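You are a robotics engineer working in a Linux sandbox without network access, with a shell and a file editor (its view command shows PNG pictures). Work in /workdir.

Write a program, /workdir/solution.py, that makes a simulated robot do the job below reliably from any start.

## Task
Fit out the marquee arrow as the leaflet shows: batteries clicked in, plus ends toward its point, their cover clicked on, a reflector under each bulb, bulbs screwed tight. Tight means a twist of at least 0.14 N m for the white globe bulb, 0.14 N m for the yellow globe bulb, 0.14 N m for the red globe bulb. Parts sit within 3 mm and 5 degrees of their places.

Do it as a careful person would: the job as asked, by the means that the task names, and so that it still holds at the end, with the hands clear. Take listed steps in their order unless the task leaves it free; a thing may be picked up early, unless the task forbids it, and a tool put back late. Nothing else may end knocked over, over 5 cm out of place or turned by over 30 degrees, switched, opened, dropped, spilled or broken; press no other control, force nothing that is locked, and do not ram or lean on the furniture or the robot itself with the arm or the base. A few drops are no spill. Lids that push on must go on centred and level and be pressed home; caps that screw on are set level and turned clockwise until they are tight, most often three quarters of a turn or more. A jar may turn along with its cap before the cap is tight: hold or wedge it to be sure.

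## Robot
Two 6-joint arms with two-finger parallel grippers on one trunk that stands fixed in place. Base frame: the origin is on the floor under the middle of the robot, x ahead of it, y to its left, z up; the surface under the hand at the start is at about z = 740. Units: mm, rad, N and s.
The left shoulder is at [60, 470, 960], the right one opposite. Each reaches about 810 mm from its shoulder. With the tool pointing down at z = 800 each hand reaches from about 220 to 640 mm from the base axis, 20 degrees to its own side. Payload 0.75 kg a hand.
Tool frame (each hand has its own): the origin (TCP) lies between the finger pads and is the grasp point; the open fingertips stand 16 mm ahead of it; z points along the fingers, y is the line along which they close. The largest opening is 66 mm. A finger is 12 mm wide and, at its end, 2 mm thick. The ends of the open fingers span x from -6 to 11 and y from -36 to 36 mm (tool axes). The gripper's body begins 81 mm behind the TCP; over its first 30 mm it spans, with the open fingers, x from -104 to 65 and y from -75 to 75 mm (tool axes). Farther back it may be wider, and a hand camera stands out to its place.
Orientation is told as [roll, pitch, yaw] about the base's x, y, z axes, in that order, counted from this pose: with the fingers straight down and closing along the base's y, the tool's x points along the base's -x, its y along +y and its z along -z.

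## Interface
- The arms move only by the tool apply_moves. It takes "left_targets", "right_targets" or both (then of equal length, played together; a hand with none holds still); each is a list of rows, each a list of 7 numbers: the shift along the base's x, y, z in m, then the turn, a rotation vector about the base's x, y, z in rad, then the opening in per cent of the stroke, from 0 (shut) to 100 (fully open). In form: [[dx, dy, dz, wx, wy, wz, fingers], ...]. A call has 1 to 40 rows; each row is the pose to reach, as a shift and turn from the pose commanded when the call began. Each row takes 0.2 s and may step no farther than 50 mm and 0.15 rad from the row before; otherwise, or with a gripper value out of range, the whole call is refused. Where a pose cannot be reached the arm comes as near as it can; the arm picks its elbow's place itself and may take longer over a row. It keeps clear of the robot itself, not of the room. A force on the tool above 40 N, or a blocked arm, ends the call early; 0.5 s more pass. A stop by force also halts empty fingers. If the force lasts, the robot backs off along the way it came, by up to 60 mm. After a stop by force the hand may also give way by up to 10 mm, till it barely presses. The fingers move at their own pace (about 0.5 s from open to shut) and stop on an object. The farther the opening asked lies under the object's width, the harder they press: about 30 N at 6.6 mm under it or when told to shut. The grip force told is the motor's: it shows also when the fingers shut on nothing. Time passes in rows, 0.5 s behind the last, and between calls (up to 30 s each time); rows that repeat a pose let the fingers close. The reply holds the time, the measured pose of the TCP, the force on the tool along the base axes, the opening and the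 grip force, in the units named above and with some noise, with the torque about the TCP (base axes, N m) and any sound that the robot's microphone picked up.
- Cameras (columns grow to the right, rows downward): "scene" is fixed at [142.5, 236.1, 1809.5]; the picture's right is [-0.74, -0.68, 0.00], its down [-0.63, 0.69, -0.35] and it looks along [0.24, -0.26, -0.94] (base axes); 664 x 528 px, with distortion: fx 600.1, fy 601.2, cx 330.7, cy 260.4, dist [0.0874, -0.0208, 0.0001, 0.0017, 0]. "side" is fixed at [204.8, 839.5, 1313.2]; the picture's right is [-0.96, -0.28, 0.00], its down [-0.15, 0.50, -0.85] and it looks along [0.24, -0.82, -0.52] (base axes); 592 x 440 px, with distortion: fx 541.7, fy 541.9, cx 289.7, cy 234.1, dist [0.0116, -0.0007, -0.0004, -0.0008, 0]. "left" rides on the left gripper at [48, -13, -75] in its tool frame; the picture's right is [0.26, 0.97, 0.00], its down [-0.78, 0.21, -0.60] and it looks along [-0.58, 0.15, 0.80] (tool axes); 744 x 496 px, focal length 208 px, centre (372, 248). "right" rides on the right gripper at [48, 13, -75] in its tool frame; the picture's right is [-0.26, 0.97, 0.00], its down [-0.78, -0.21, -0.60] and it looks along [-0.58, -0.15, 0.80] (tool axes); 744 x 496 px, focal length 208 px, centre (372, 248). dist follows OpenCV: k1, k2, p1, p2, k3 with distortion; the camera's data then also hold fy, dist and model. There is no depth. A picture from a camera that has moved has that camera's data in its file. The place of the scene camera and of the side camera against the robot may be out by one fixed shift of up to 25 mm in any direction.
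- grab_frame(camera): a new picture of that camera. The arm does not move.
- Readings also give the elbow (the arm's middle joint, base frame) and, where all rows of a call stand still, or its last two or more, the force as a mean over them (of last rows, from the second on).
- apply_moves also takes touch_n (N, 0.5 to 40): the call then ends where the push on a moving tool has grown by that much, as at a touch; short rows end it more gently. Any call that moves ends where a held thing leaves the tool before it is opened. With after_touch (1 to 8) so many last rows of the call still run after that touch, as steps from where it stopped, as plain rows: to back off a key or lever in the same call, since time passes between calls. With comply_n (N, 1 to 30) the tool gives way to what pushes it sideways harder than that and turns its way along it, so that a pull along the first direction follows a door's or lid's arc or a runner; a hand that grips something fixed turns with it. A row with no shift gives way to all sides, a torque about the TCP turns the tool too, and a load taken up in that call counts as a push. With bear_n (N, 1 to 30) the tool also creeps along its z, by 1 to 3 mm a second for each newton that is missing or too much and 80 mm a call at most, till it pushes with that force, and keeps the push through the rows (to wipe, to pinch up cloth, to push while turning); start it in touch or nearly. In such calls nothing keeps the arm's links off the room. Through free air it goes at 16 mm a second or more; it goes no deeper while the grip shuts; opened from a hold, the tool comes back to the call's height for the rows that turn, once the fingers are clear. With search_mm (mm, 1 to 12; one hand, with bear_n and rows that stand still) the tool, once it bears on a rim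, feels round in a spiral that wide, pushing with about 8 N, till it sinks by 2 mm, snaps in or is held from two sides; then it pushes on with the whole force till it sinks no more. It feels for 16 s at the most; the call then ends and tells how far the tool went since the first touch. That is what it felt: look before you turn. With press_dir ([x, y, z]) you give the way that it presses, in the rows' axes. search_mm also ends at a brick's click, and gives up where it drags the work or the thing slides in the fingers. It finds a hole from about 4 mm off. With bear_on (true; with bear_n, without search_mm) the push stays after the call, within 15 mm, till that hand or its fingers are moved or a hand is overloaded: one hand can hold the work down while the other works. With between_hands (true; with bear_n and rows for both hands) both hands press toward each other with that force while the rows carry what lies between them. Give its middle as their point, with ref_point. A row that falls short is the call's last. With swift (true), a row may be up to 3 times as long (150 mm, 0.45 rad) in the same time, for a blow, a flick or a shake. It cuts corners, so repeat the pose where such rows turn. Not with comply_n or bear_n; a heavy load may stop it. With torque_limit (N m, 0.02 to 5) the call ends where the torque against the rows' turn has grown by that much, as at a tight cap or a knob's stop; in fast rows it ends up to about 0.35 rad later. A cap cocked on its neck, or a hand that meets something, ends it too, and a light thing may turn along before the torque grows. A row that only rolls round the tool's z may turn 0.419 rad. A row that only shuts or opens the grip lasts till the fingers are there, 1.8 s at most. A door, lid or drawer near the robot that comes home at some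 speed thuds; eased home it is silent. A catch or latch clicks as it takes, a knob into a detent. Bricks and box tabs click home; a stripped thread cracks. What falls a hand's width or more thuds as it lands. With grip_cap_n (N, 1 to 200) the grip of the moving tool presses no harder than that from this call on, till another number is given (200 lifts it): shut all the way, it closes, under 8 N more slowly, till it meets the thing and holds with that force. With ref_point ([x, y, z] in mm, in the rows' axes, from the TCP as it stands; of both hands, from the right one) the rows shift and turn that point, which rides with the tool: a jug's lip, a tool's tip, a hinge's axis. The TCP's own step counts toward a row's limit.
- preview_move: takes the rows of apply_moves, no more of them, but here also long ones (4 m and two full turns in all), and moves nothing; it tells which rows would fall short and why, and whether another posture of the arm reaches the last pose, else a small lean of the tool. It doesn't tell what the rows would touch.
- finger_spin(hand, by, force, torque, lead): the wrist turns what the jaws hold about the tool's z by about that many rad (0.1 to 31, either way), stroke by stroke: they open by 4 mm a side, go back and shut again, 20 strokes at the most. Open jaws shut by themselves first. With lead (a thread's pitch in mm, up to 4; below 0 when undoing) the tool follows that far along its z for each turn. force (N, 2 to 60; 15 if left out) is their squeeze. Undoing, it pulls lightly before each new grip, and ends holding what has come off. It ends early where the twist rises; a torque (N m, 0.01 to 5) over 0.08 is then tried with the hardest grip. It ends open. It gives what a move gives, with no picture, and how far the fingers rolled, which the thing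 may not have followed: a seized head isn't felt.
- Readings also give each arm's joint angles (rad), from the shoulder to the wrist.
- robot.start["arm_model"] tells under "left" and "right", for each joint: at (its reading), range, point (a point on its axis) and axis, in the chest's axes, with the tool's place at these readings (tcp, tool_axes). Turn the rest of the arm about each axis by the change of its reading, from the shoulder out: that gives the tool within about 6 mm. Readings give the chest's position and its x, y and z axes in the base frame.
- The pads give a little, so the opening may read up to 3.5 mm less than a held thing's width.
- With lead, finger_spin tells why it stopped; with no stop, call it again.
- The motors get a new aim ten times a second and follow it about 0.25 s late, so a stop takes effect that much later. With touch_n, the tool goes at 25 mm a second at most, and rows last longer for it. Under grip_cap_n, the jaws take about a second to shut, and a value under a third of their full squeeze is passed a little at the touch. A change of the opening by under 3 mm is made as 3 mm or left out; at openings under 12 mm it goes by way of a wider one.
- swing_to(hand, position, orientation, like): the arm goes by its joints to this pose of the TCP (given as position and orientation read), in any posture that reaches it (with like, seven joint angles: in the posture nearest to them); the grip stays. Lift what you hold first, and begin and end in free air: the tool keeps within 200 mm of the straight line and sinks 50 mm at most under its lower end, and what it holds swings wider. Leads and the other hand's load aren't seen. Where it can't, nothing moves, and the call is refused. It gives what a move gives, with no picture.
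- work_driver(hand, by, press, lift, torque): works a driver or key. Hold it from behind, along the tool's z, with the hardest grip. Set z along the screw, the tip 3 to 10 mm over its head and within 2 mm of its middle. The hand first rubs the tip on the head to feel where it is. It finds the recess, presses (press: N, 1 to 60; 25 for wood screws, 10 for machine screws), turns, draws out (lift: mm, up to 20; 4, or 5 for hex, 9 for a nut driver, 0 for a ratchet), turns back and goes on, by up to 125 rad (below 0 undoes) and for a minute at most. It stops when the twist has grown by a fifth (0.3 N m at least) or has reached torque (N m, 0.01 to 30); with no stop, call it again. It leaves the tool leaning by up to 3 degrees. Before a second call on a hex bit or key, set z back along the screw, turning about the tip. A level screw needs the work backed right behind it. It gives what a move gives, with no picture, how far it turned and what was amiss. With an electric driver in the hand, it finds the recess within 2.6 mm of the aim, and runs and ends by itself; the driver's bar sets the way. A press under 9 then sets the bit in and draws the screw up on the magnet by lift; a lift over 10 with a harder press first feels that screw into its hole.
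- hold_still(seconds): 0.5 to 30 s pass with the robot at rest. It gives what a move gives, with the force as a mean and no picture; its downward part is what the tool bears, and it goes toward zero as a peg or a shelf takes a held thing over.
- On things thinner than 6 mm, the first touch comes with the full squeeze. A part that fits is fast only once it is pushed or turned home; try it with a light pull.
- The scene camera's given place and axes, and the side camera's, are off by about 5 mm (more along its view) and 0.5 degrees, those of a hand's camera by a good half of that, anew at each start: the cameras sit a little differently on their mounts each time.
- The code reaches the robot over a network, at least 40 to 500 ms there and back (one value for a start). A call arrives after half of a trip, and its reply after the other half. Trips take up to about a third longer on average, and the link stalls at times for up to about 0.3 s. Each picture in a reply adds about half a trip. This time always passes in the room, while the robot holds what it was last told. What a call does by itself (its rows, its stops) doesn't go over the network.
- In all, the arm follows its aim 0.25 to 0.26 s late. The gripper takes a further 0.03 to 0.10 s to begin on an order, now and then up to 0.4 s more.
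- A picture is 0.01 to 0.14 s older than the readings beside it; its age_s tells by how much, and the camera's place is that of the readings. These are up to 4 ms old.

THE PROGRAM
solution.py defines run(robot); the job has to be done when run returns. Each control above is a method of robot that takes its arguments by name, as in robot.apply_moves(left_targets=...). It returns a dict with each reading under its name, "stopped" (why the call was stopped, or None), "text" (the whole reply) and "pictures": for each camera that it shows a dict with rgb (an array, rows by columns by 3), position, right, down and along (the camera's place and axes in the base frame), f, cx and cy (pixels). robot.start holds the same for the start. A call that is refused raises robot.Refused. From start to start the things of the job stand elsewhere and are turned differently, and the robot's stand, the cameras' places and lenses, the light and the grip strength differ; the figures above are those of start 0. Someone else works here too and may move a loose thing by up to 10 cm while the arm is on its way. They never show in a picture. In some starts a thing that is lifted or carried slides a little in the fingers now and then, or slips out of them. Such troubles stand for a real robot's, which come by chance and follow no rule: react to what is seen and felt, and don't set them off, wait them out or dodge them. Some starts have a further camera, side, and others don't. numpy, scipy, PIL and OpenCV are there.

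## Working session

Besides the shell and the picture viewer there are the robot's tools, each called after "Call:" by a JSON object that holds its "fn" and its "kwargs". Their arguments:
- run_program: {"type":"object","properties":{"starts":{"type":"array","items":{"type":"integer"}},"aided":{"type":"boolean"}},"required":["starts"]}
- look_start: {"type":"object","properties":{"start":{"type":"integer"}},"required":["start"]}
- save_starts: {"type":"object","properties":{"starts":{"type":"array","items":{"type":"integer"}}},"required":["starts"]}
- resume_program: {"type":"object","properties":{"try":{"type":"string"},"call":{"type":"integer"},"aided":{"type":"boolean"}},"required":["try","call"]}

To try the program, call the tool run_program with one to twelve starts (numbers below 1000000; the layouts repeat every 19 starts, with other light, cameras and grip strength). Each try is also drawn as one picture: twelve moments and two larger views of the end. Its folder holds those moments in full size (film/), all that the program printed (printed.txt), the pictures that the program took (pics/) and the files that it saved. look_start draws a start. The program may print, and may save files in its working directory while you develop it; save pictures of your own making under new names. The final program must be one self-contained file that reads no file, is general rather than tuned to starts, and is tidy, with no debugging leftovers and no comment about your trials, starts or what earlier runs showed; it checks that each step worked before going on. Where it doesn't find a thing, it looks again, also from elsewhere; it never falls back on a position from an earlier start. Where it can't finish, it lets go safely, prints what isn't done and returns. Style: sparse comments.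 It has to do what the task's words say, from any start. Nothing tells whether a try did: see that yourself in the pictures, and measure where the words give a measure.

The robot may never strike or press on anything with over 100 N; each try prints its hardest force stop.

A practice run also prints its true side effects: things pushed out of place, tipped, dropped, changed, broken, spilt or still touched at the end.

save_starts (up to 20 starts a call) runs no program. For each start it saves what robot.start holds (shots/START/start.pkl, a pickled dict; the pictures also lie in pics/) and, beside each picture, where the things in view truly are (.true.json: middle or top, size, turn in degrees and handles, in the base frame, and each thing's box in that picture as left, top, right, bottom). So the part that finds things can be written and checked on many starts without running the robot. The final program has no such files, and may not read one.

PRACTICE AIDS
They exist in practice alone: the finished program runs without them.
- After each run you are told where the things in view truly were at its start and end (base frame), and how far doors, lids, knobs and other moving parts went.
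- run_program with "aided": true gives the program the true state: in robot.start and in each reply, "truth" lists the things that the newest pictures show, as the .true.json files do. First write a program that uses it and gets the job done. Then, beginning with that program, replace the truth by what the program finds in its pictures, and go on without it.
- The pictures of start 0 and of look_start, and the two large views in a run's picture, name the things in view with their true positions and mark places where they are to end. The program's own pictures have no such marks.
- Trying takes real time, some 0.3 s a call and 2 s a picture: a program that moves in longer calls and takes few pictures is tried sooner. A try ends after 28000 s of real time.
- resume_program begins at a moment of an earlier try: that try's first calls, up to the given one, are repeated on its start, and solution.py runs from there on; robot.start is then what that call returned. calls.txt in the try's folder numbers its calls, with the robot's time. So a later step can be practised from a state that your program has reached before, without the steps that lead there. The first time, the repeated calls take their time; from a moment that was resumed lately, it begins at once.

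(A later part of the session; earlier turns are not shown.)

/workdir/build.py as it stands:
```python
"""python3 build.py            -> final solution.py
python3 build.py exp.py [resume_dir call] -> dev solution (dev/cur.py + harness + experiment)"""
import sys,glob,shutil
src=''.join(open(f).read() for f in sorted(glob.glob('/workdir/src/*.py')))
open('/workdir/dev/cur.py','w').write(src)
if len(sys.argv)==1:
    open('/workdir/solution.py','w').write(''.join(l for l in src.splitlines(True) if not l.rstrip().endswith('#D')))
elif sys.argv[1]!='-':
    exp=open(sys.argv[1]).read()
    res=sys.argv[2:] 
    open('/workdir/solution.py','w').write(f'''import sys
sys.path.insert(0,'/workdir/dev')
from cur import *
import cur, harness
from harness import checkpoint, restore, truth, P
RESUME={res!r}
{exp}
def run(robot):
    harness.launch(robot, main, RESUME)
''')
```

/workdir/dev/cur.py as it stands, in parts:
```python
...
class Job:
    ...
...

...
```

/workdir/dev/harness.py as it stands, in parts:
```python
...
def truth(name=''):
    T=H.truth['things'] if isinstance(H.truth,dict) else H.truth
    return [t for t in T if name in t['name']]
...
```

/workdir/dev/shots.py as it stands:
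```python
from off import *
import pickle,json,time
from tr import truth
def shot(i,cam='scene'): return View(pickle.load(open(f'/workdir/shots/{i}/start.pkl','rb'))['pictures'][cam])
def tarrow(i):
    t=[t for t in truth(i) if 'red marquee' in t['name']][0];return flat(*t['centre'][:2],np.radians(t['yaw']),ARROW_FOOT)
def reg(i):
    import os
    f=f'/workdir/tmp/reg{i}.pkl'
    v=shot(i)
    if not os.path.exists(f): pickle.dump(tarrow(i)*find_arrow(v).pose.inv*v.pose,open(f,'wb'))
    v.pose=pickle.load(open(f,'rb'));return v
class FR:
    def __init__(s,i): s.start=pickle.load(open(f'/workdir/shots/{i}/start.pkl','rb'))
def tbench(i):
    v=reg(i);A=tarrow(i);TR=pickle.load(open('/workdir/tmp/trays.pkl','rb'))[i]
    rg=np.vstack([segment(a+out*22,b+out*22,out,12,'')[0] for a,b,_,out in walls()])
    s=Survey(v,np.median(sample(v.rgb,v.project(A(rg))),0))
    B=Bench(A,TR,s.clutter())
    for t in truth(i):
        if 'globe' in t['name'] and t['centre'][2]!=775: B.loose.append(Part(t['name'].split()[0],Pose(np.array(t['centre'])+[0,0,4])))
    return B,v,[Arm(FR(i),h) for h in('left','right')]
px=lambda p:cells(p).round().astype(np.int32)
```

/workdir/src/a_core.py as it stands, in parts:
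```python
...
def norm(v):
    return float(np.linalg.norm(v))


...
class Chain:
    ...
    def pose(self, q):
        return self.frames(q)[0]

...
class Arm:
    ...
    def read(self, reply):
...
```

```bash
        tool = self.placing(self.bench.arrow * self.bench.seat(self.held.kind, k))
        self.travel(tool.shifted((kind.rim + 14) * UP))
        seat, tool = self.aim_at(k)
        for n in range(24):
            if n % 3 == 0:
                self.move(tool.shifted((kind.rim + 3) * UP), pace=15.0)
                seat, tool = self.aim_at(k)
            beside = tool.shifted(rot_z(2.4 * n)[:, 0] * 0.55 * math.sqrt(max(0, n - 2)))
            if n % 3:
                self.move(beside.shifted((kind.rim + 2) * UP), pace=12.0)
            self.settle(beside.shifted((kind.rim + 2) * UP), 0.5)
            self.move(beside.shifted((kind.through - 2.5) * UP), pace=4.0, force=NO_FORCE)
            P('peck', n, self.bench.arrow.R.T @ (self.tool(self.held.pose.p) - seat.p), self.tool.R.T @ (self.tool(self.held.pose.p) - seat.p), self.force, self.heard)  #D
            if self.over(seat) < kind.through:
                return seat, tool
        raise Trouble(f'the {self.held.kind} does not go in')

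    def over(self, seat):
        """The held part's height over its seat."""
        return (self.tool(self.held.pose.p) - seat.p)[2]

    def click_in(self, k):
        seat, tool = self.enter(k)
        for force in range(4, 36, 4):
            if self.heard:
                break
            self.bear(self.chain.joints(tool.shifted(self.over(seat) * UP)), -force * UP)
            P('press', force, self.tool(self.held.pose.p) - seat.p, self.force, self.heard)  #D
        if not self.heard:
            raise Trouble(f'the {self.held.kind} does not click')
        self.let_go(6)

    def set_in(self, k):
        seat, tool = self.enter(k)
        self.move(self.tool.shifted((0.5 - self.over(seat)) * UP), pace=6.0, force=NO_FORCE)
        P('set', self.tool(self.held.pose.p) - seat.p, self.force)  #D
        if self.over(seat) > 4:
            raise Trouble('the reflector sticks on its socket')
        self.let_go()

    def seated(self, name, k):
        """Whether a picture shows a part in its seat."""
        view = self.look()
        seat = self.see_arrow(view) * self.bench.seat(name, k)
        model = globe_model if name in BULBS else KINDS[name].model
        fit = Fit([view], model, seat, [2, 2, 3, 0.06, 0.06, 0.06], (5, 3, 2, 2))
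        error = fit.pose.minus(seat)
        P('seated', name, k, error * [1, 1, 1, 1e3, 1e3, 1e3], fit.score, fit.count, tb(name, seat.p))  #D
        return fit.score > 0.45 and norm(error[:3]) < 2.8 and angle(fit.pose.R[:, 2], seat.R[:, 2]) < 0.08

    # Screwing a bulb in

    def stroke(self, held, seat, heights):
        """The longest run of tool poses that turns a held bulb clockwise in its socket."""
        costs, poses = self.placings(held, seat, heights)
        runs = [[]]
        for cost, pose in zip(np.tile(costs, 2), poses * 2):
            if cost == np.inf:
                runs.append([])
            else:
                runs[-1].append(pose)
        return max(runs, key=len)[:len(poses) - 3]

    def turn(self, seat):
        """One clockwise stroke from where the tool is; tells how far it turned."""
        step, start, heights = ROUND[1] / 1.25, self.tool, widened(self.bench.heights(), 2)
        axis, rows = Pose(start(self.held.pose.p)), [self.q]
        while len(rows) < 45:
            turned = step * len(rows)
            pose = axis * Pose(-UP * PITCH * turned / (2 * math.pi), rot_z(-turned)) * axis.inv * start
            q = self.chain.joints(pose)
            blocked = headroom(heights, [pose], gripper_points(KINDS[self.held.kind].width + 8))[0] < 0
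            if blocked or not self.reaches(pose, -5) or np.abs(q - rows[-1]).max() > 0.5:
                break
            rows.append(q)
        if len(rows) < 2:
            raise Trouble('there is no room to turn the bulb')
        before, stopped = self.q, self.follow(rows[1:], force=-3.5 * UP, torque_limit=0.2)
        P('turn', len(rows) * step, self.q[5] - before[5], self.tool(self.held.pose.p) - seat.p, self.force, self.torque, self.width, self.heard)  #D
        if stopped and 'torque' not in stopped:
            raise Trouble(stopped)
        return stopped

    def regrip(self, name, k, height):
        """Takes a bulb that stands in its socket from straight above, at the start of a stroke."""
        bench, kind = self.bench, KINDS[name]
        held = Part(name, Pose(kind.pad, DOWNWARD))
        seat = bench.arrow * bench.seat(name, k)
        run = self.stroke(held, seat, bench.heights())
        tool = best([(0, pose) for pose in run[:1]], 'the socket is out of reach').shifted(height * UP)
        if slant(self.tool) > 0.04:
            self.move(self.tool.shifted(40 * UP))
            self.travel(tool.shifted(40 * UP), kind.width + 14)
            self.move(tool)
        else:
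            self.follow([np.r_[self.q[:5], self.chain.joints(tool)[5]]])
        view = self.look()
        seat = self.see_arrow(view) * bench.seat(name, k)
        fit = Fit([view], globe_model, Pose(seat.p + height * UP), [2, 2, 2, 0.01, 0.01, 0.01], (8, 5, 3, 2))
        P('regrip', fit.pose.p - seat.p, fit.score, fit.count, tb(name, seat.p))  #D
        if fit.score < 0.5:
            raise Trouble('the bulb is not in its socket')
        centre = vec(*seat.p[:2], fit.pose.p[2])
        tool = tool.shifted(centre - tool(kind.pad))
        self.settle(tool, 0.6)
        self.grip(0, kind.squeeze)
        self.held = Part(name, self.tool.inv * Pose(centre))
        return seat

    def screw_in(self, k):
        name = self.held.kind
        seat, _ = self.enter(k)
        if self.over(seat) < THREAD - 2.5:
            raise Trouble('the bulb finds no thread')
        idle = []
        for _ in range(9):
            stopped = self.turn(seat)
            twist = -self.torque[2] * TWIST_SIGN
            if (stopped or twist > 0.22) and self.over(seat) < 2.5:
                if self.tighten(np.median(idle or [0.12])):
                    return self.let_go(14)
            else:
                idle.append(twist)
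            height = self.over(seat)
            self.let_go(16)
            seat = self.regrip(name, k, height)
        raise Trouble('the bulb does not get tight')

    def tighten(self, idle):
        """Twists on until the torque is well over what the wrist needs by itself."""
        for _ in range(10):
            twist = -self.torque[2] * TWIST_SIGN - idle
            P('tighten', twist, idle, self.q[5], self.heard)  #D
            if twist > 0.21:
                return True
            if self.aim[5] > self.chain.limits[5, 1] - 0.03:
                break
            self.send([self.aim + vec(0, 0, 0, 0, 0, 0.01)] * 2)
        return False

    # Sliding the arrow

    def pull(self, arrows):
        """The best grip on a wall for sliding the arrow through these poses: merit, grip and the poses it serves."""
        bench, points = self.bench, gripper_points(14)
        loads = [drag_load(before, after) for before, after in zip(arrows, arrows[1:])]
        grips = [grip for grip in WALL_GRIPS if self.reaches(arrows[0] * grip, 6)]
        if not grips:
            return 0, None, []
        costs = self.rate([arrows[0] * grip for grip in grips], bench.heights(walls=False), 14)
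        around, options = widened(bench.heights(arrow=False), 4), [(0, None, [])]
        for cost, grip in zip(costs, grips):
            tools, levers = [arrows[0] * grip], []
            for arrow, (force, moment) in zip(arrows[1:] if cost < np.inf else [], loads):
                lever = abs(moment - np.cross(grip.p, force)[2])
                tool = arrow * grip
                if (np.maximum(np.array(levers + [lever]) - 60, 0).sum() > 120 or not self.reaches(tool, 6)
                        or abs(self.chain.joints(tool)[5] - self.chain.joints(tools[-1])[5]) > 1):
                    break
                tools.append(tool)
                levers.append(lever)
            if levers:
                count = int(np.argmin(np.r_[headroom(around, tools[1:], points) > 0, False]))
                merit = count / (1 + np.mean(levers) / 200 + 0.3 * cost + 0.3 * slant(grip))
                options.append((merit, grip, arrows[1:count + 1]))
        return max(options, key=lambda option: option[0])

    def slide(self, grip, arrows):
        """Pinches a wall and slides the arrow through the poses."""
        bench = self.bench
        self.travel((bench.arrow * grip).shifted(30 * UP), 30)
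        self.see_arrow(self.look())
        tool = bench.arrow * grip
        self.move(tool.shifted(15 * UP), opening=14)
        self.move(tool, pace=12.0)
        self.settle(tool, 1.5)
        self.grip(0)
        P('pinch', self.width, self.tool.minus(tool)[:3], tb('arrow'))  #D
        if not 0.3 < self.width < 6:
            self.grip(14)
            raise Trouble('the fingers missed the wall')
        grip = bench.arrow.inv * self.tool
        rows = [self.chain.joints(arrow * grip, 3.0) for arrow in arrows]
        forces = [3.5 * after.R @ drag_load(before, after)[0] for before, after in zip([bench.arrow] + arrows, arrows)]
        stopped = self.follow(rows, force=forces)
        bench.arrow = flat(*state_of(self.tool * grip.inv), ARROW_FOOT)
        P('slid', state_of(bench.arrow), 'for', state_of(arrows[-1]), self.tool.minus(arrows[-1] * grip), self.force, self.torque, self.width)  #D
        self.let_go(12)
        self.move(self.tool.shifted(45 * UP))
        if stopped:
            raise Trouble(stopped)


TWIST_SIGN = -1
E
cat > src/h_job.py <<'E'


# ----------------------------------------------------------------- the job

STEPS = ([('battery', k) for k in range(3)] + [('cover', 0)] + [('reflector', k) for k in range(5)]
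         + [(BULBS[k], k) for k in range(4, -1, -1)])
# Views of the arrow for calibration: place on the arrow, height, yaw, lean and roll.
CALIBRATION_VIEWS = [(0, 0, 900, 0, 0.3, 0), (60, -30, 865, 0.9, 0.1, 0.15), (-70, 20, 855, -0.9, 0.15, -0.15),
                     (0, 40, 845, 0.3, 0.55, 0.2), (40, 0, 845, -0.5, 0.4, -0.3), (-30, -30, 835, 0, 0, 0)]
GREY_RING = np.vstack([segment(a + 22 * out, b + 22 * out, out, 12, None)[0] for a, b, _, out in walls()])


class Job:
    def __init__(self, robot):
        self.robot, self.bench, self.scene_pose, self.refuted = robot, None, None, []
        self.hands = [Hand(robot, name) for name in ('left', 'right')]

    @property
    def remaining(self):
        return [step for step in STEPS if not self.bench or step not in self.bench.fitted]

    def scene(self):
        view = View(self.robot.grab_frame(camera='scene')['pictures']['scene'])
        view.pose = self.scene_pose or view.pose
        return view

    def park(self, but=None):
        for hand in self.hands:
            if hand is not but:
                hand.park()

    # Getting to know the table

    def calibrate(self, hand, calibration):
        shoulder, good = hand.chain.base.p, 0
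        for k, (u, v, z, yaw, lean, roll) in enumerate(CALIBRATION_VIEWS):
            point = lifted(calibration.arrow(calibration.x)([u, v, 0])[:2], z)
            out = unit((point - shoulder) * [1, 1, 0])
            tool = Pose(point, rot(out * roll) @ pointing(point, heading(out) + yaw, lean).R)
            while hand.chain.span(tool) > hand.SPAN - 5:
                tool = tool.shifted(-10 * out)
            hand.move(tool)
            view = hand.look()
            if k < 3:
                calibration.add_fingers(view)
            good += calibration.add_arrow(view)
        hand.move(hand.tool.shifted(80 * UP))
        hand.park()
        P('calibrated', hand.name, good, len(calibration.fingers))  #D
        return good >= 4

    def set_up(self):
        self.park()
        for _ in range(4):
            before = find_arrow(self.scene())
            if not before:
                continue
            calibration = Calibration(self.hands, before.pose)
            if not all(self.calibrate(hand, calibration) for hand in self.hands):
                continue
            view = self.scene()
            after = find_arrow(view)
            if after and np.abs(view.project(after.pose(RIM)) - view.project(before.pose(RIM))).max() < 1.5:
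                break
        else:
            raise Trouble('the arrow is not found')
        arrow = calibration.arrow(calibration.x)
        self.scene_pose = view.pose = arrow * after.pose.inv * view.pose
        survey = self.survey(view, arrow)
        trays = {name: survey.tray(name) for name in TRAYS}
        if not all(trays.values()):
            raise Trouble('the trays are not found')
        self.bench = Bench(arrow, trays, survey.clutter())
        for hand in self.hands:
            hand.bench = self.bench
        P('arrow', state_of(arrow), tb('arrow'))  #D
        self.list_parts(survey)

    @staticmethod
    def survey(view, arrow):
        ring = arrow(GREY_RING)
        ring = ring[view.sees(ring)] if view.sees(ring).any() else ring
        return Survey(view, np.median(sample(view.rgb, view.project(ring)), 0))

    def list_parts(self, survey, keep=False):
        """Notes the likeliest places of the parts that are still to be fitted."""
        bench, eye = self.bench, survey.view.pose.p
        wanted = [name for name, _ in self.remaining]
        taken = [Part(name, bench.arrow * bench.seat(name, k)) for name, k in bench.fitted] + self.refuted
        bench.loose = bench.loose if keep else []
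        found = [(score, name, pose) for name in set(wanted) for score, pose in survey.things(name)]
        for score, name, pose in sorted(found, key=lambda f: -f[0]):
            def on_ray(z):
                return pose.p + (pose.p - eye) * (z - pose.p[2]) / (pose.p - eye)[2]

            ground = bench.ground_at(pose.p)
            if name in BULBS:
                racked = bench.ground_at(on_ray(IN_RACK)) == RACK_TOP
                pose = Pose(on_ray(IN_RACK if racked else min(ground, RACK_TOP) + KINDS[name].rest))
            else:
                ground = ground if ground != TRAY_RIM else TRAY_FLOOR
                pose = Pose([*on_ray(ground + 9)[:2], ground + KINDS[name].rest], pose.R) * (LYING if name == 'battery' else Pose(NO_FORCE))
            known = [part for part in taken if part.kind == name or (part.kind, name) == ('reflector', 'white')]
            if (ground <= RACK_TOP and sample(bench.inside, cells([pose.p]))[0] > -170
                    and all(norm((part.pose.p - pose.p)[:2]) > 14 for part in known)
                    and all(norm((part.pose.p - pose.p)[:2]) > 28 for part in bench.loose)
                    and sum(part.kind == name for part in bench.loose) < wanted.count(name)):
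                bench.loose.append(Part(name, pose, eye, score))
                P('listed', name, pose.p.round(), score, tb(name, pose.p))  #D

    def look_again(self):
        """Finds the arrow and the loose parts anew in the scene camera's picture."""
        self.park()
        view = self.scene()
        self.find_arrow(view)
        self.list_parts(self.survey(view, self.bench.arrow))

    def find_arrow(self, view):
        fit = find_arrow(view, self.bench.fitted)
        P('scene arrow', fit and (state_of(fit.pose), fit.score), 'had', state_of(self.bench.arrow), tb('arrow'))  #D
        if fit:
            self.bench.arrow = flat(*state_of(fit.pose), ARROW_FOOT)

    def search(self, name):
        """A loose part of a kind; if none is known, it is looked for from the scene camera and the hands."""
        bench = self.bench
        places = [(hand, place) for hand in self.hands for place in (bench.trays[hand.name].p, bench.home.p)]
        for look in [None, 'scene'] + places[::1 if name in ('battery', 'reflector') else -1]:
            if look == 'scene':
                self.look_again()
            elif look:
                hand, place = look
                self.park(but=hand)
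                out = (place - hand.chain.base.p) * [1, 1, 0]
                hand.travel(pointing(lifted((hand.chain.base.p + unit(out) * min(norm(out), 560))[:2], 960), heading(out), 0.5))
                self.list_parts(self.survey(hand.look(), bench.arrow), keep=True)
            parts = [part for part in bench.loose if part.kind == name]
            if parts:
                return min(parts, key=lambda part: (part.score < 0.6, self.distance(self.hand_for(part), part)))
        self.refuted = []
        raise Trouble(f'no {name} is found')

    # The work

    @staticmethod
    def distance(hand, part):
        return norm((part.pose.p - hand.chain.base.p)[:2])

    def hand_for(self, part):
        usual = self.hands[part.kind not in ('battery', 'reflector')]
        return min(self.hands, key=lambda hand: (self.distance(hand, part) > 700, hand is not usual))

    def need(self, name, k, hand=None):
        """Which hand has to reach which point of the arrow, and from how far it can."""
        hand = hand or self.hands[name not in ('battery', 'reflector')]
        return hand, self.bench.seat(name, k).p, 645 if name == 'reflector' else 574

    def arrange(self, needs):
        """Slides the arrow until the first need is met or, with none, until it is back in its place."""
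        bench = self.bench
        for _ in range(8):
            state = state_of(bench.arrow)
            if bench.serves(state, *needs[0][:2], needs[0][2] + 10) if needs else bench.at_home(state, 32):
                return
            routes = Routes(bench)
            corners = routes.toward([bench.serves(routes.states, *need) for need in needs] + [bench.at_home(routes.states, 20)])
            way = [np.linspace(a, b, int(norm((b - a) * Routes.LEVER) / 9) + 2)[1:] for a, b in zip(corners, corners[1:])]
            arrows = [bench.arrow] + [flat(*state, ARROW_FOOT) for leg in way for state in leg]
            hand, (_, grip, served) = max(((hand, hand.pull(arrows)) for hand in self.hands), key=lambda o: o[1][0])
            P('route', np.array(corners).round(2).tolist(), hand.name, grip and (grip.p, slant(grip)), len(served), len(arrows) - 1)  #D
            if not served:
                break
            self.park(but=hand)
            hand.slide(grip, served)
            hand.park()
            self.find_arrow(self.scene())
        raise Trouble('the arrow cannot be slid where it is needed')

    def fit(self, name, k):
        bench = self.bench
        hand = next((hand for hand in self.hands if hand.held), None)
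        for _ in range(4):
            if hand and hand.held:
                break
            part = self.search(name)
            hand = self.hand_for(part)
            self.arrange([self.need(name, k, hand)] + [self.need(*step) for step in self.remaining[1:]])
            self.park(but=hand)
            seat = bench.arrow * bench.seat(name, k)
            if not hand.take(part, seat):
                hand.put_down(seat)
        if not hand.held:
            raise Trouble(f'the {name} cannot be taken the right way round')
        (hand.screw_in if name in BULBS else hand.set_in if name == 'reflector' else hand.click_in)(k)
        hand.move(hand.tool.shifted(30 * UP))
        if not hand.seated(name, k):
            raise Trouble(f'the {name} is not in its seat')
        bench.fitted.add((name, k))
        self.refuted = []

    def recover(self, lay_down):
        """Gets the hands clear after a step went wrong, and looks at the table again."""
        for hand in self.hands:
            if hand.tool.p[2] < 900:
                if hand.held and abs(hand.width - KINDS[hand.held.kind].width + 1.5) > 3.5:
                    hand.held = None
                hand.move(hand.tool.shifted(30 * UP))
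                if hand.held and lay_down:
                    hand.put_down()
        if any(hand.held for hand in self.hands):
            self.find_arrow(self.scene())
        else:
            self.look_again()

    def insist(self, action, *arguments):
        for attempt in range(6):
            try:
                if attempt:
                    self.recover(lay_down=attempt % 2 == 0)
                return action(*arguments)
            except Trouble as trouble:
                print('Trying again:', trouble)
                P('TROUBLE', trouble)  #D
                checkpoint(self, 'trouble')  #D
                if isinstance(trouble, Missing):
                    self.refuted += [trouble.part] * bool(attempt)
        raise Trouble('it failed six times')

    def work(self):
        if not self.bench:
            self.set_up()
        for step in self.remaining:
            checkpoint(self, step)  #D
            self.insist(self.fit, *step)
        checkpoint(self, 'home')  #D
        self.insist(self.arrange, [])

    def leave(self):
        for hand in self.hands:
            try:
                if hand.held:
                    hand.put_down()
                hand.park()
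            except Trouble as trouble:
                print(f'The {hand.name} hand could not be cleared: {trouble}')


def run(robot):
    job = Job(robot)
    try:
        job.work()
    except Trouble as trouble:
        print(f'Not finished ({trouble}). Not done:', ', '.join(f'{name} {k + 1}' for name, k in job.remaining) or 'the arrow is not back in its place')
    job.leave()
E
python3 - <<'E'
def sub(f,a,b):
    s=open(f).read(); assert a in s,(f,a); open(f,'w').write(s.replace(a,b,1))
f='/workdir/src/f_bench.py'
sub(f,'''    def __init__(self, kind, pose):
        self.kind, self.pose = kind, pose
''','''    def __init__(self, kind, pose, eye=None, score=1.0):
        self.kind, self.pose, self.eye, self.score = kind, pose, eye, score

    @property
    def surface(self):
        centres, radii = self.pose(self.balls[:, :3]), self.balls[:, 3:]
        return np.vstack([centres + radii * way for way in ALL_WAYS])
''')
sub(f,'''@lru_cache''','''class Missing(Trouble):
    def __init__(self, part):
        super().__init__(f'the {part.kind} is not where it was seen')
        self.part = part


@lru_cache''')
f='/workdir/src/b_see.py'
sub(f,'''        centres, radii = part.pose(part.balls[:, :3]), part.balls[:, 3:]
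        uv = self.project(np.vstack([centres + radii * way for way in ALL_WAYS]), self.arm.mount)
''','''        uv = self.project(part.surface, self.arm.mount)
''')
sub(f,"ALL_WAYS = 1.1 * unit(np.array(list(np.ndindex(3, 3, 3))) - 1.0)\n","")
sub('/workdir/src/f_bench.py',"LYING = Pose(","ALL_WAYS = unit(np.array(list(np.ndindex(3, 3, 3))) - 1.0)\nLYING = Pose(")
E
cat > dev/j.py <<'E'
def main(robot):
    job = restore() if RESUME else Job(robot)
    stop = int(RESUME[2]) if len(RESUME) > 2 else STOP
    if stop < 14: cur.STEPS[stop:] = []
    try:
        job.work()
    except Trouble as t:
        P('GAVE UP', t, job.remaining)
    job.leave()
    P('time', job.hands[1].reply['time_s'], job.hands[0].reply['time_s'])
STOP = 14
E
python3 build.py - && ./py -c "
from shots import *
print(len(WALL_GRIPS),len(ORIENTATIONS))"; ./trc 015 | tail -8
```

```text
550 792
[180] more -1.91 z -4.7 e [-0.3 -4.8 1.4] Fz -0.7 Tz 0.28 lag 27 [453, -78, 781] y-129 t0 z[752, 810] A [411, -20, 752] y-93 t
[182] more -1.91 z -4.8 e [-0.4 -5. 1.4] Fz -0.1 Tz 0.38 lag 33 [453, -78, 781] y-129 t0 z[752, 810] A [411, -20, 752] y-93 t
[184] more -1.88 z -4.5 e [-0.7 -5. 2.1] Fz -0.2 Tz 0.39 lag 25 [453, -78, 781] y-129 t0 z[752, 810] A [411, -20, 752] y-93 t
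[186] more -1.87 z -4.8 e [-1. -4.8 1.1] Fz -1.4 Tz 0.35 lag 31 [453, -78, 781] y-129 t0 z[752, 810] A [411, -20, 752] y-93 t
[188] more -1.86 z -4.8 e [-1. -5. 2.] Fz -1.3 Tz 0.42 lag 34 [453, -78, 781] y-129 t0 z[752, 810] A [411, -20, 752] y-93 t
[190] more -1.84 z -4.8 e [-0.8 -5.2 1.7] Fz 2.6 Tz 0.4 lag 32 [453, -78, 781] y-129 t0 z[752, 810] A [411, -20, 752] y-93 t
[192] more -1.83 z -4.6 e [-1.1 -5.2 1.7] Fz -1.6 Tz 0.41 lag 31 [453, -78, 781] y-129 t0 z[752, 810] A [411, -20, 752] y-93 t
[192] end; real 134 s cpu 3 s
```

```bash
cd /workdir && sed -i 's/-self.torque\[2\] \* TWIST_SIGN/self.torque[2]/' src/g_hand.py && python3 - <<'E'
f='/workdir/src/g_hand.py'
s=open(f).read().replace("\n\nTWIST_SIGN = -1\n","");open(f,'w').write(s)
E
python3 build.py - && cat > tmp/t_list.py <<'E'
from shots import *
import sys
NM={'white':'white g','yellow':'yellow g','red':'red g','battery':'green b','reflector':'silver','cover':'cover'}
def tjob(i):
    B,v,_=tbench(i);J=Job(FR(i));J.bench=B
    for h in J.hands: h.bench=B
    J.list_parts(J.survey(v,B.arrow));return J
if __name__=='__main__':
  for i in range(19):
    t=time.time();J=tjob(i);out=[]
    for p in J.bench.loose:
        T=[t for t in truth(i) if NM[p.kind] in t['name']]
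        e=min([norm((np.array(t['centre'])-p.pose.p)[:2]) for t in T],default=999)
        out.append('%s%s%.0f/%.1f'%('!!' if e>14 else '',p.kind[:3],e,p.score))
    print(i,len(out),' '.join(out),'%.1fs'%(time.time()-t))
E
./py tmp/t_list.py
```

```text
0 14 bat5/1.1 bat3/1.1 ref2/1.0 cov2/1.0 ref3/1.0 whi7/1.0 whi3/0.9 ref3/0.9 red2/0.9 yel2/0.9 ref3/0.8 ref3/0.8 !!yel14/0.6 !!bat20/0.6 2.9s
1 14 bat4/1.1 bat4/1.1 bat4/1.1 ref3/1.0 ref3/1.0 ref5/1.0 ref4/1.0 ref4/1.0 whi5/1.0 yel4/1.0 red7/0.9 yel4/0.9 whi5/0.8 cov8/0.6 2.8s
2 14 bat3/1.1 bat2/1.1 ref1/1.0 ref2/1.0 ref2/1.0 ref1/1.0 whi10/1.0 ref1/1.0 cov6/1.0 bat4/1.0 yel13/0.9 red4/0.9 yel7/0.8 whi13/0.7 2.8s
3 12 bat1/1.1 bat1/1.1 bat0/1.1 red5/1.0 yel4/1.0 cov3/1.0 yel8/0.9 whi4/0.9 ref1/0.8 ref2/0.8 !!whi110/0.7 ref2/0.6 2.8s
4 13 bat3/1.1 bat5/1.1 bat3/1.1 ref1/1.0 whi2/1.0 ref2/1.0 ref1/1.0 ref4/1.0 ref3/1.0 whi7/1.0 yel4/1.0 red10/0.9 cov12/0.6 2.7s
5 11 yel3/1.0 red4/1.0 yel3/1.0 bat3/0.9 bat3/0.9 bat4/0.9 whi3/0.9 cov2/0.8 whi10/0.8 ref3/0.6 ref4/0.5 2.7s
6 13 bat4/1.1 bat5/1.1 ref5/1.0 ref4/1.0 ref5/1.0 ref6/1.0 whi0/1.0 cov3/1.0 yel3/1.0 yel4/1.0 red11/0.9 whi9/0.9 ref2/0.7 2.5s
7 14 bat2/1.1 bat4/1.1 bat2/1.1 ref4/1.0 ref5/1.0 ref4/1.0 ref4/1.0 whi2/1.0 ref3/1.0 whi5/1.0 red4/1.0 yel4/1.0 yel5/0.9 !!cov84/0.6 2.6s
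8 14 bat1/1.1 bat1/1.1 bat1/1.1 ref4/1.0 whi3/1.0 whi0/1.0 cov4/1.0 ref2/1.0 ref2/1.0 ref1/1.0 ref1/1.0 yel4/0.9 red7/0.9 yel2/0.9 2.5s
9 14 bat1/1.1 bat1/1.1 bat3/1.0 whi5/1.0 whi4/1.0 yel3/1.0 yel4/1.0 red8/1.0 ref1/0.9 cov4/0.9 ref3/0.9 ref2/0.9 ref1/0.8 ref4/0.5 2.4s
10 14 bat3/1.1 bat2/1.1 bat2/1.0 ref4/1.0 ref4/1.0 whi5/1.0 red4/1.0 ref3/1.0 ref3/1.0 ref3/1.0 yel2/1.0 whi3/1.0 yel3/1.0 cov3/1.0 2.3s
11 14 bat2/1.1 whi1/1.0 ref1/1.0 bat2/1.0 whi10/1.0 bat4/1.0 ref2/1.0 yel3/1.0 yel2/1.0 red9/1.0 ref1/0.9 ref2/0.9 cov3/0.8 ref2/0.8 2.4s
12 14 bat2/1.1 bat4/1.1 bat3/1.1 whi3/1.0 ref4/1.0 cov6/1.0 whi5/1.0 ref2/1.0 yel6/0.9 yel5/0.9 red6/0.9 ref3/0.9 ref3/0.9 ref2/0.8 2.4s
13 14 bat1/1.1 bat3/1.1 bat3/1.1 whi6/1.0 whi2/1.0 red4/0.9 yel6/0.9 yel4/0.9 ref3/0.9 cov5/0.9 ref0/0.8 ref3/0.8 ref3/0.7 ref3/0.7 2.4s
14 14 bat1/1.1 bat1/1.1 ref2/1.0 ref1/1.0 ref1/1.0 ref1/1.0 whi3/1.0 whi2/1.0 yel12/1.0 red4/1.0 yel7/0.9 !!cov356/0.7 bat5/0.7 ref4/0.6 2.4s
15 14 bat4/1.1 bat3/1.1 bat4/1.1 whi7/1.0 ref2/1.0 whi3/1.0 ref4/1.0 ref2/1.0 yel5/1.0 ref2/0.9 yel1/0.9 ref4/0.8 !!cov74/0.6 !!red14/0.6 2.3s
16 12 bat1/1.1 bat1/1.1 whi4/1.0 ref0/1.0 ref1/1.0 ref1/1.0 yel5/1.0 red11/0.9 ref1/0.9 ref1/0.9 !!cov172/0.7 !!bat19/0.6 2.3s
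17 14 bat6/1.1 bat4/1.1 ref5/1.0 ref6/1.0 ref6/1.0 ref6/1.0 whi2/1.0 whi8/1.0 yel1/1.0 yel3/1.0 red2/0.9 cov1/0.9 ref1/0.7 !!bat16/0.6 2.2s
18 14 bat2/1.1 bat2/1.1 bat2/1.1 ref2/1.0 whi4/1.0 ref2/1.0 whi10/1.0 ref3/1.0 yel3/1.0 yel5/1.0 red4/0.9 ref1/0.9 ref3/0.9 cov2/0.9 2.3s
```

```bash
cd /workdir && sed -i 's/^STOP = .*/STOP = 9/' dev/j.py && python3 build.py dev/j.py
```

```text
(no output)
```

Call:
{"fn": "run_program", "kwargs": {"starts": [4,1], "aided": true}}

```text
start 4: the program ran to its end; ended at 899 s after 585 calls; force stops 0; side effects: none; picture: runs/016_start4/film.png
truly, at the start (base frame, mm): red marquee arrow middle [413.0, -20.0, 752.0], turned -90.0 degrees; silver reflector middle [366.0, 392.0, 752.0], turned 90.0 degrees; silver reflector middle [365.0, 314.0, 752.0], turned 90.0 degrees; silver reflector middle [365.0, 236.0, 752.0], turned 90.0 degrees; silver reflector middle [498.0, 343.0, 752.0], turned -150.0 degrees; silver reflector middle [460.0, 271.0, 752.0], turned 90.0 degrees; green battery middle [281.0, 384.0, 751.0], turned -90.0 degrees; green battery middle [280.0, 314.0, 751.0], turned 90.0 degrees; green battery middle [280.0, 244.0, 751.0], turned -90.0 degrees; battery cover middle [317.0, -327.0, 754.0], turned -80.0 degrees; white globe bulb middle [388.0, -395.0, 775.0], turned 90.0 degrees; white globe bulb middle [550.0, -263.0, 755.0], turned 94.0 degrees; yellow globe bulb middle [478.0, -429.0, 775.0], turned 90.0 degrees; yellow globe bulb middle [388.0, -315.0, 775.0], turned 90.0 degrees; red globe bulb middle [627.0, -331.0, 762.0], turned 160.0 degrees; bulb tray middle [388.0, -355.0, 749.0], turned -90.0 degrees
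truly, at the end (base frame, mm): red marquee arrow middle [363.0, 21.0, 752.0], turned -25.0 degrees; silver reflector middle [302.0, 50.0, 753.0], turned 95.0 degrees; silver reflector middle [365.0, 19.0, 753.0], turned 52.0 degrees; silver reflector middle [433.0, 38.0, 753.0], turned 145.0 degrees; silver reflector middle [464.0, -26.0, 753.0], turned 9.0 degrees; silver reflector middle [395.0, -43.0, 753.0], turned 54.0 degrees; green battery middle [239.0, 79.0, 756.0], turned -25.0 degrees; green battery middle [246.0, 95.0, 756.0], turned -26.0 degrees; green battery middle [231.0, 63.0, 756.0], turned -26.0 degrees; battery cover middle [238.0, 79.0, 769.0], turned 155.0 degrees; white globe bulb middle [388.0, -395.0, 775.0], turned 90.0 degrees; white globe bulb middle [550.0, -263.0, 755.0], turned 94.0 degrees; yellow globe bulb middle [478.0, -429.0, 775.0], turned 90.0 degrees; yellow globe bulb middle [388.0, -315.0, 775.0], turned 90.0 degrees; red globe bulb middle [627.0, -331.0, 762.0], turned 160.0 degrees; bulb tray middle [388.0, -355.0, 749.0], turned -90.0 degrees
Trying again: the seat is out of reach
Trying again: the seat is out of reach
Trying again: the arrow cannot be slid where it is needed
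Trying again: the reflector cannot be taken the right way round
Trying again: the reflector is not in its seat
Trying again: a reflector cannot be gripped
Trying again: a reflector cannot be gripped
Trying again: a reflector cannot be gripped
Trying again: the reflector is not where it was seen

start 1: the program ran to its end; ended at 433 s after 329 calls; force stops 3, the hardest at 40 N; side effects: none; picture: runs/016_start1/film.png
truly, at the start (base frame, mm): red marquee arrow middle [446.0, 20.0, 752.0], turned -93.0 degrees; silver reflector middle [363.0, 443.0, 752.0], turned 90.0 degrees; silver reflector middle [363.0, 365.0, 752.0], turned 90.0 degrees; silver reflector middle [363.0, 287.0, 752.0], turned 90.0 degrees; silver reflector middle [482.0, 427.0, 752.0], turned -34.0 degrees; silver reflector middle [458.0, 323.0, 752.0], turned 90.0 degrees; green battery middle [278.0, 435.0, 751.0], turned -90.0 degrees; green battery middle [278.0, 365.0, 751.0], turned 90.0 degrees; green battery middle [278.0, 295.0, 751.0], turned -90.0 degrees; battery cover middle [301.0, -305.0, 754.0], turned -90.0 degrees; white globe bulb middle [388.0, -345.0, 775.0], turned 90.0 degrees; white globe bulb middle [478.0, -231.0, 775.0], turned 90.0 degrees; yellow globe bulb middle [478.0, -379.0, 775.0], turned 90.0 degrees; yellow globe bulb middle [388.0, -265.0, 775.0], turned 90.0 degrees; red globe bulb middle [543.0, -223.0, 755.0], turned 168.0 degrees; reflector tray middle [388.0, 365.0, 746.0], turned -90.0 degrees
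truly, at the end (base frame, mm): red marquee arrow middle [371.0, -81.0, 752.0], turned -36.0 degrees; silver reflector middle [316.0, -41.0, 753.0], turned 69.0 degrees; silver reflector middle [373.0, -82.0, 753.0], turned 97.0 degrees; silver reflector middle [444.0, -77.0, 753.0], turned 135.0 degrees; silver reflector middle [482.0, 427.0, 752.0], turned -34.0 degrees; silver reflector middle [391.0, -150.0, 753.0], turned 49.0 degrees; green battery middle [259.0, 0.0, 756.0], turned -36.0 degrees; green battery middle [270.0, 14.0, 757.0], turned -37.0 degrees; green battery middle [249.0, -15.0, 756.0], turned -36.0 degrees; battery cover middle [259.0, 0.0, 769.0], turned 143.0 degrees; white globe bulb middle [388.0, -346.0, 775.0], turned 89.0 degrees; white globe bulb middle [479.0, -233.0, 775.0], turned 89.0 degrees; yellow globe bulb middle [478.0, -381.0, 775.0], turned 90.0 degrees; yellow globe bulb middle [389.0, -266.0, 775.0], turned 90.0 degrees; red globe bulb middle [544.0, -223.0, 755.0], turned 168.0 degrees; bulb tray middle [388.0, -306.0, 749.0], turned -90.0 degrees
Trying again: the fingers missed the wall
Trying again: stopped in row 18 (left hand): the force on the tool passed its limit at 40 N (the readings are from after the stop); the commanded pose is now the measured one
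Trying again: stopped in row 5 (left hand): the force on the tool passed its limit at 40 N (the readings are from after the stop); the commanded pose is now the measured one
Trying again: the fingers missed the wall
Trying again: stopped in row 3 (left hand): the force on the tool passed its limit at 40 N (the readings are from after the stop); the commanded pose is now the measured one
Trying again: the reflector is not where it was seen
```

```bash
cd /workdir && W=170 ./trc 016_start4 | grep -v listed | head -120
```

```text
[17] calibrated left 6 3
[31] calibrated right 6 6
[32] arrow [422.59 -19.57 -1.57] TRUE [413, -20, 752] y-90 t0
[32] checkpoint ('battery', 0)
[34] inspect battery [289.45 384.85 753.46] [0.01 -1. -0.02] from [1.51 -2.9 2.46] 0.796 39 TRUE [281, 384, 751] y-90 t0
[34] grasp [289.48 381.56 766.89] slant 0.0219 axis in hand [-1. -0. -0.] True
[37] near [0.16 -0.38 -0.49] 0.571 28
[39] gripped 12.9 26 [-0.54 -0.36 0.43]
[41] held [3.49 -0.07 14.59] [-1. -0. -0.] moved [0.08 -0.59 0.67 0. -11.27 4.74] 0.531 17 False
[43] held [3.76 0.03 13.95] [-1. 0.01 0.02] moved [0.27 0.1 -0.64 -0.29 20.11 -19.01] 0.788 26 False
[43] arrow [-0.05 -0.89 -0.15 1.52 0.06 0.36] 0.697 115
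[45] held [4. -0.02 13.86] [-1. 0.01 0.02] moved [0.24 -0.05 -0.09 0.12 2.51 2.17] 0.667 22 False
[45] arrow [-0.41 0.1 -0.16 0.97 -0.58 -0.47] 0.713 119
[50] peck 0 [-1.09 0.58 5.87] [1. 0.58 -5.89] [-4. 3.9 3.] 
[51] press 4 [0.7 1.18 5.69] [2.7 -0.9 3.1] 
[52] press 8 [0.38 1.48 4.88] [-1.5 3.1 4.4] 
[53] press 12 [-0.04 1.28 4.07] [1.6 0.3 8.6] 
[54] > heard: snap
[54] press 16 [-0.27 1.69 0.06] [0. 1.6 10.4] heard: snap
[58] arrow [0.4 0.22 -0.27 0.34 0.33 0.45] 0.743 153
[58] seated battery 0 [-0.6 0.27 0.52 -1.98 -0.01 1.2] 0.633 31 TRUE [413, 118, 756] y-90 t1
[58] checkpoint ('battery', 1)
[61] inspect battery [289.29 313.87 751.04] [0.01 1. 0.] from [1.35 -1.95 0.04] 0.816 40 TRUE [280, 314, 751] y90 t0
[61] grasp [289.32 316.86 764.54] slant 0.000721 axis in hand [-1. -0. -0.] True
[64] near [-0.01 0.13 0.72] 0.592 29
[70] gripped 12.9 25.7 [-2.41 1.27 -1.71]
[72] held [3.83 -0.05 10.04] [-1. -0. 0.01] moved [-0.5 2.49 -1.69 -0. 3.05 -2.67] 0.727 24 False
[72] TROUBLE the seat is out of reach
[72] checkpoint trouble
[74] scene arrow (array([419.51, -17.8 , -1.57]), 0.7364532019704434) had [422.54 -20.15 -1.57] TRUE [413, -20, 752] y-90 t0
[74] TROUBLE the seat is out of reach
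[74] checkpoint trouble
[75] put down [303.34 318.13 761.7] 2e-06 [0.87 -0.5 -0.01] 9 0.017
[82] scene arrow (array([419.64, -17.77, -1.57]), 0.6970443349753694) had [419.51 -17.8 -1.57] TRUE [413, -20, 752] y-90 t0
[84] inspect battery [296.26 314.26 751.83] [0.87 -0.49 0.] from [0.33 -1.56 0.83] 0.816 40 TRUE [287, 315, 751] y-29 t45
[84] grasp [298.86 312.81 765.33] slant 0.00235 axis in hand [-1. -0. -0.] True
[87] near [-0.39 0.16 0.43] 0.551 27
[89] gripped 12.9 26.4 [-0.34 0.26 0.5]
[91] held [2.42 -0.09 14.51] [-1. -0. 0.] moved [-0.17 -0.06 0.51 -0.01 -0.5 -7.46] 0.594 19 False
[93] held [2.54 -0.03 14.11] [-1. 0.02 0.01] moved [0.11 0.06 -0.4 -0.12 7.17 -16.73] 0.727 24 False
[93] arrow [2.77 -2.55 -0.39 0.86 0.15 2.67] 0.717 119
[95] held [2.98 -0.18 13.49] [-1. 0.02 0.01] moved [0.44 -0.15 -0.63 0.01 2.83 -0.71] 0.697 23 False
[95] arrow [0.12 0.08 -0.25 0.59 -0.46 -0.78] 0.754 129
[100] peck 0 [2.15 0.69 11.87] [-2.41 0.8 -11.82] [0.1 -0.6 5.1] 
[106] peck 1 [-0.78 1.43 7.91] [0.7 1.43 -7.92] [-0.1 -0.5 2.7] 
[107] press 4 [1.01 1.2 7.6] [-1.5 0.9 1.1] 
[108] press 8 [0.26 1.11 5.77] [1.1 -1.3 2.8] 
[109] press 12 [-0.55 1.13 4.28] [-3.8 1.5 8.] 
[110] press 16 [-0.74 1.14 2.29] [2.5 -1.1 11.4] 
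[111] > heard: snap
[111] press 20 [-0.73 1.33 -1.3] [3.5 -3. 13.8] heard: snap
[115] arrow [-0.81 0.21 -0.23 0.29 0.15 6.25] 0.794 162
[115] seated battery 1 [-0.43 0.31 -0.06 12.77 0.06 2.21] 0.902 37 TRUE [429, 118, 756] y-91 t44
[115] checkpoint ('battery', 2)
[117] inspect battery [288.38 244.13 752.29] [0. -1. 0.] from [0.44 -1.75 1.29] 0.796 39 TRUE [279, 244, 751] y-90 t0
[117] grasp [288.39 241.18 765.8] slant 0.00352 axis in hand [-1. -0. -0.] True
[120] near [-0.22 -0.12 -0.62] 0.653 32
[125] gripped 12.9 26.6 [-0.26 1.06 -1.54]
[127] held [2.63 0.13 12.02] [-1. 0. -0.01] moved [0.73 -0.18 0.06 0.01 -10.43 -0.46] 0.656 21 False
[129] held [2.7 0.02 12.16] [-1. 0.01 -0.] moved [0.07 -0.11 0.14 0.04 11.26 -9.05] 0.606 20 False
[129] arrow [-0.11 0.08 -0.05 0.8 -0.33 0.43] 0.737 123
[131] held [2.41 0.04 12.77] [-1. 0.01 -0.03] moved [-0.29 0.02 0.61 -0.18 -24.25 1.37] 0.667 22 False
[131] arrow [0.04 0.26 -0.14 1.55 -0.26 0.13] 0.713 124
[136] peck 0 [-0.58 0.08 6.07] [0.74 0.06 -6.05] [-1.1 -0.6 3.1] 
[137] press 4 [-0.03 0.57 5.87] [-3.4 3.2 1.3] 
[138] press 8 [-0.22 0.05 4.58] [1.9 -1.9 4.2] 
[139] press 12 [-0.13 0.25 3.08] [-0.2 0.2 8.2] 
[140] > heard: snap
[140] press 16 [0.15 0.05 -0.92] [1.6 -1.5 9.1] heard: snap
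[144] arrow [0.22 -0.28 -0.02 1.04 0.02 -5.2] 0.704 131
[144] seated battery 2 [-0.11 0.3 0.67 23.63 0.04 -0.1] 0.776 38 TRUE [394, 118, 757] y-90 t6
[144] checkpoint ('cover', 0)
[144] route [[421.87, -19.97, -1.57], [391.87, 0.03, -0.65], [371.87, 20.03, -0.39]] left (array([-188.65, 29.9 , 25.]), 2.0000888986069337e-06) 8 23
[146] arrow [-0.02 -0.19 -0.47 -0.19 -0.1 0.08] 0.654 85
[149] pinch 2.8 [0.35 0.77 0.19] TRUE [413, -20, 752] y-90 t0
[150] slid [401.6 -12.76 -1.16] for [407.75 -10.56 -1.14] [-2.33 -1.48 0.22 0.01 0.01 -0.02] [6.3 -6.4 -6.4] [-0.02 0.08 -0.39] 3
[155] scene arrow (array([393.7 , -12.55, -1.19]), 0.5985221674876847) had [401.6 -12.76 -1.16] TRUE [385, -14, 752] y-68 t0
[155] route [[393.7, -12.55, -1.19], [383.7, 27.45, -0.27]] right (array([113.49, 48.61, 25.]), 2.0000888986069337e-06) 3 17
[157] arrow [1.42 -0.62 -0.21 0.53 -1.36 0.73] 0.693 133
[163] pinch 2.8 [0.14 -0.43 0.88] TRUE [385, -14, 752] y-68 t0
[164] slid [398.8 -8.58 -1.05] for [391.93 -5.49 -1.03] [5.12 -5.82 -0.04 0.01 0. -0.03] [-11. -12.9 5.] [-0.2 0. -0.37] 3
[169] scene arrow (array([398.57, -4.52, -1.08]), 0.770935960591133) had [398.8 -8.58 -1.05] TRUE [391, -7, 752] y-62 t0
[169] route [[398.57, -4.52, -1.08], [378.57, 25.48, -0.3]] left (array([22.57, 108.3 , 24.1]), 0.5000000000036611) 3 15
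[171] arrow [1.93 -2.27 -0.43 -2.39 0.5 4.31] 0.705 153
[178] pinch 2.8 [0.17 -1.46 2.71] TRUE [392, -7, 752] y-62 t0 | [739, -53, 873] y-99 t0
[179] slid [395.01 1.6 -0.94] for [394.57 1.48 -0.92] [0.66 -1.44 0.4 0. -0.02 -0.01] [10.1 -9.1 -1.6] [-0.04 0.05 -0.46] 3
[184] scene arrow (array([391.79, 6.56, -0.97]), 0.6970443349753694) had [395.01 1.6 -0.94] TRUE [384, 4, 752] y-55 t0
[184] route [[391.79, 6.56, -0.97], [381.79, 26.56, -0.31]] right (array([155.9 , 20.77, 25.]), 2.0000888986069337e-06) 2 12
[186] arrow [2.57 -1.35 -0.19 -0.55 -0.92 2.24] 0.771 131
[189] pinch 2.8 [0.53 1.13 0.16] TRUE [385, 4, 752] y-55 t0 | [739, -53, 873] y-99 t0
[190] slid [396.23 7.43 -0.88] for [390.13 9.89 -0.86] [4.25 -4.62 0.42 -0. 0.01 -0.02] [-12.5 -11.8 4.8] [0.17 -0.08 -0.42] 3
[195] scene arrow (array([394.84, 10.82, -0.89]), 0.7536945812807881) had [396.23 7.43 -0.88] TRUE [388, 8, 752] y-51 t0
[195] route [[394.84, 10.82, -0.89], [374.84, 20.82, -0.37]] left (array([-188.65, 29.9 , 25.]), 2.0000888986069337e-06) 2 10
[197] arrow [2.6 -2.46 0.08 -0.62 -0.12 1.14] 0.585 62
[202] pinch 2.8 [0.71 0.21 1.29] TRUE [388, 8, 753] y-51 t0
[203] slid [388.58 11.82 -0.79] for [390.84 12.82 -0.78] [-1. -0.2 0.04 0. 0. -0.01] [4.5 -5. 0.] [0.19 -0.09 -0.28] 2.8
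[208] scene arrow (array([384.34, 12.16, -0.79]), 0.6182266009852216) had [388.58 11.82 -0.79] TRUE [378, 10, 752] y-46 t0
[208] route [[384.34, 12.16, -0.79], [384.34, 22.16, -0.27]] right (array([175.05, -8.2 , 25.]), 2.0000888986069337e-06) 2 10
[210] arrow [3.72 -1.31 0.45 -1.01 -0.04 -6.29] 0.783 65
[214] pinch 2.8 [0.54 0.1 0.42] TRUE [378, 10, 753] y-46 t0
[215] slid [389.6 12.98 -0.71] for [384.34 14.16 -0.69] [2.48 -4.37 -0.09 0. 0.01 -0.02] [-12.9 -10.6 3.6] [0. -0.02 -0.42] 3
[220] scene arrow (array([388.27, 17.29, -0.74]), 0.6798029556650246) had [389.6 12.98 -0.71] TRUE [382, 15, 752] y-42 t0
[220] route [[388.27, 17.29, -0.74], [378.27, 17.29, -0.21]] left (array([-188.65, 23.9 , 25.]), 2.0000888986069337e-06) 2 10
[222] arrow [2.98 -2.6 0.71 -1.11 -1.2 3.38] 0.741 146
[225] pinch 2.8 [0.09 0.35 0.77] TRUE [382, 15, 752] y-42 t0
[226] slid [386.42 16.63 -0.65] for [386.27 17.29 -0.63] [1.76 1.06 -0.06 0. -0.01 -0.01] [0.3 6.9 6.6] [0.01 -0.03 -0.38] 2.8
[231] scene arrow (array([381.65, 16.88, -0.65]), 0.6551724137931034) had [386.42 16.63 -0.65] TRUE [376, 15, 752] y-37 t0
[231] route [[381.65, 16.88, -0.65], [381.65, 26.88, -0.25]] right (array([146.78, -26.76, 25.]), 2.0000888986069337e-06) 2 8
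[233] arrow [4.06 -1.15 0.11 0.52 0.32 -6.26] 0.627 64
[238] pinch 2.8 [-0.17 0.02 0.98] TRUE [376, 15, 752] y-38 t0 | [739, -53, 873] y-99 t0
[239] slid [386.66 17.83 -0.57] for [381.65 19.38 -0.55] [3.12 -3.73 0.09 -0. 0.01 -0.02] [-10.4 -10.7 1.1] [0.06 0.09 -0.41] 3
[244] scene arrow (array([384.71, 21.42, -0.59]), 0.6231527093596059) had [386.66 17.83 -0.57] TRUE [379, 20, 752] y-34 t0
[244] TROUBLE the arrow cannot be slid where it is needed
[244] checkpoint trouble
[245] scene arrow (array([384.9 , 21.47, -0.59]), 0.6379310344827587) had [384.71 21.42 -0.59] TRUE [379, 20, 752] y-34 t0
[245] route [[384.9, 21.47, -0.59], [374.9, 21.47, -0.33]] left (array([-188.65, 23.9 , 25.]), 2.0000888986069337e-06) 3 5
[247] arrow [3.21 -1.89 0.85 -1.11 -0.25 -7.09] 0.763 151
[252] pinch 2.8 [0.2 0.23 1.16] TRUE [379, 20, 752] y-34 t0
[253] slid [379.71 21.16 -0.45] for [378.9 21.47 -0.43] [2.2 1.82 0.12 0. -0. -0.01] [-0.1 10.2 5.4] [-0.16 0.11 -0.38] 3
[258] scene arrow (array([374.52, 20.26, -0.47]), 0.6305418719211823) had [379.71 21.16 -0.45] TRUE [368, 18, 752] y-27 t0
```

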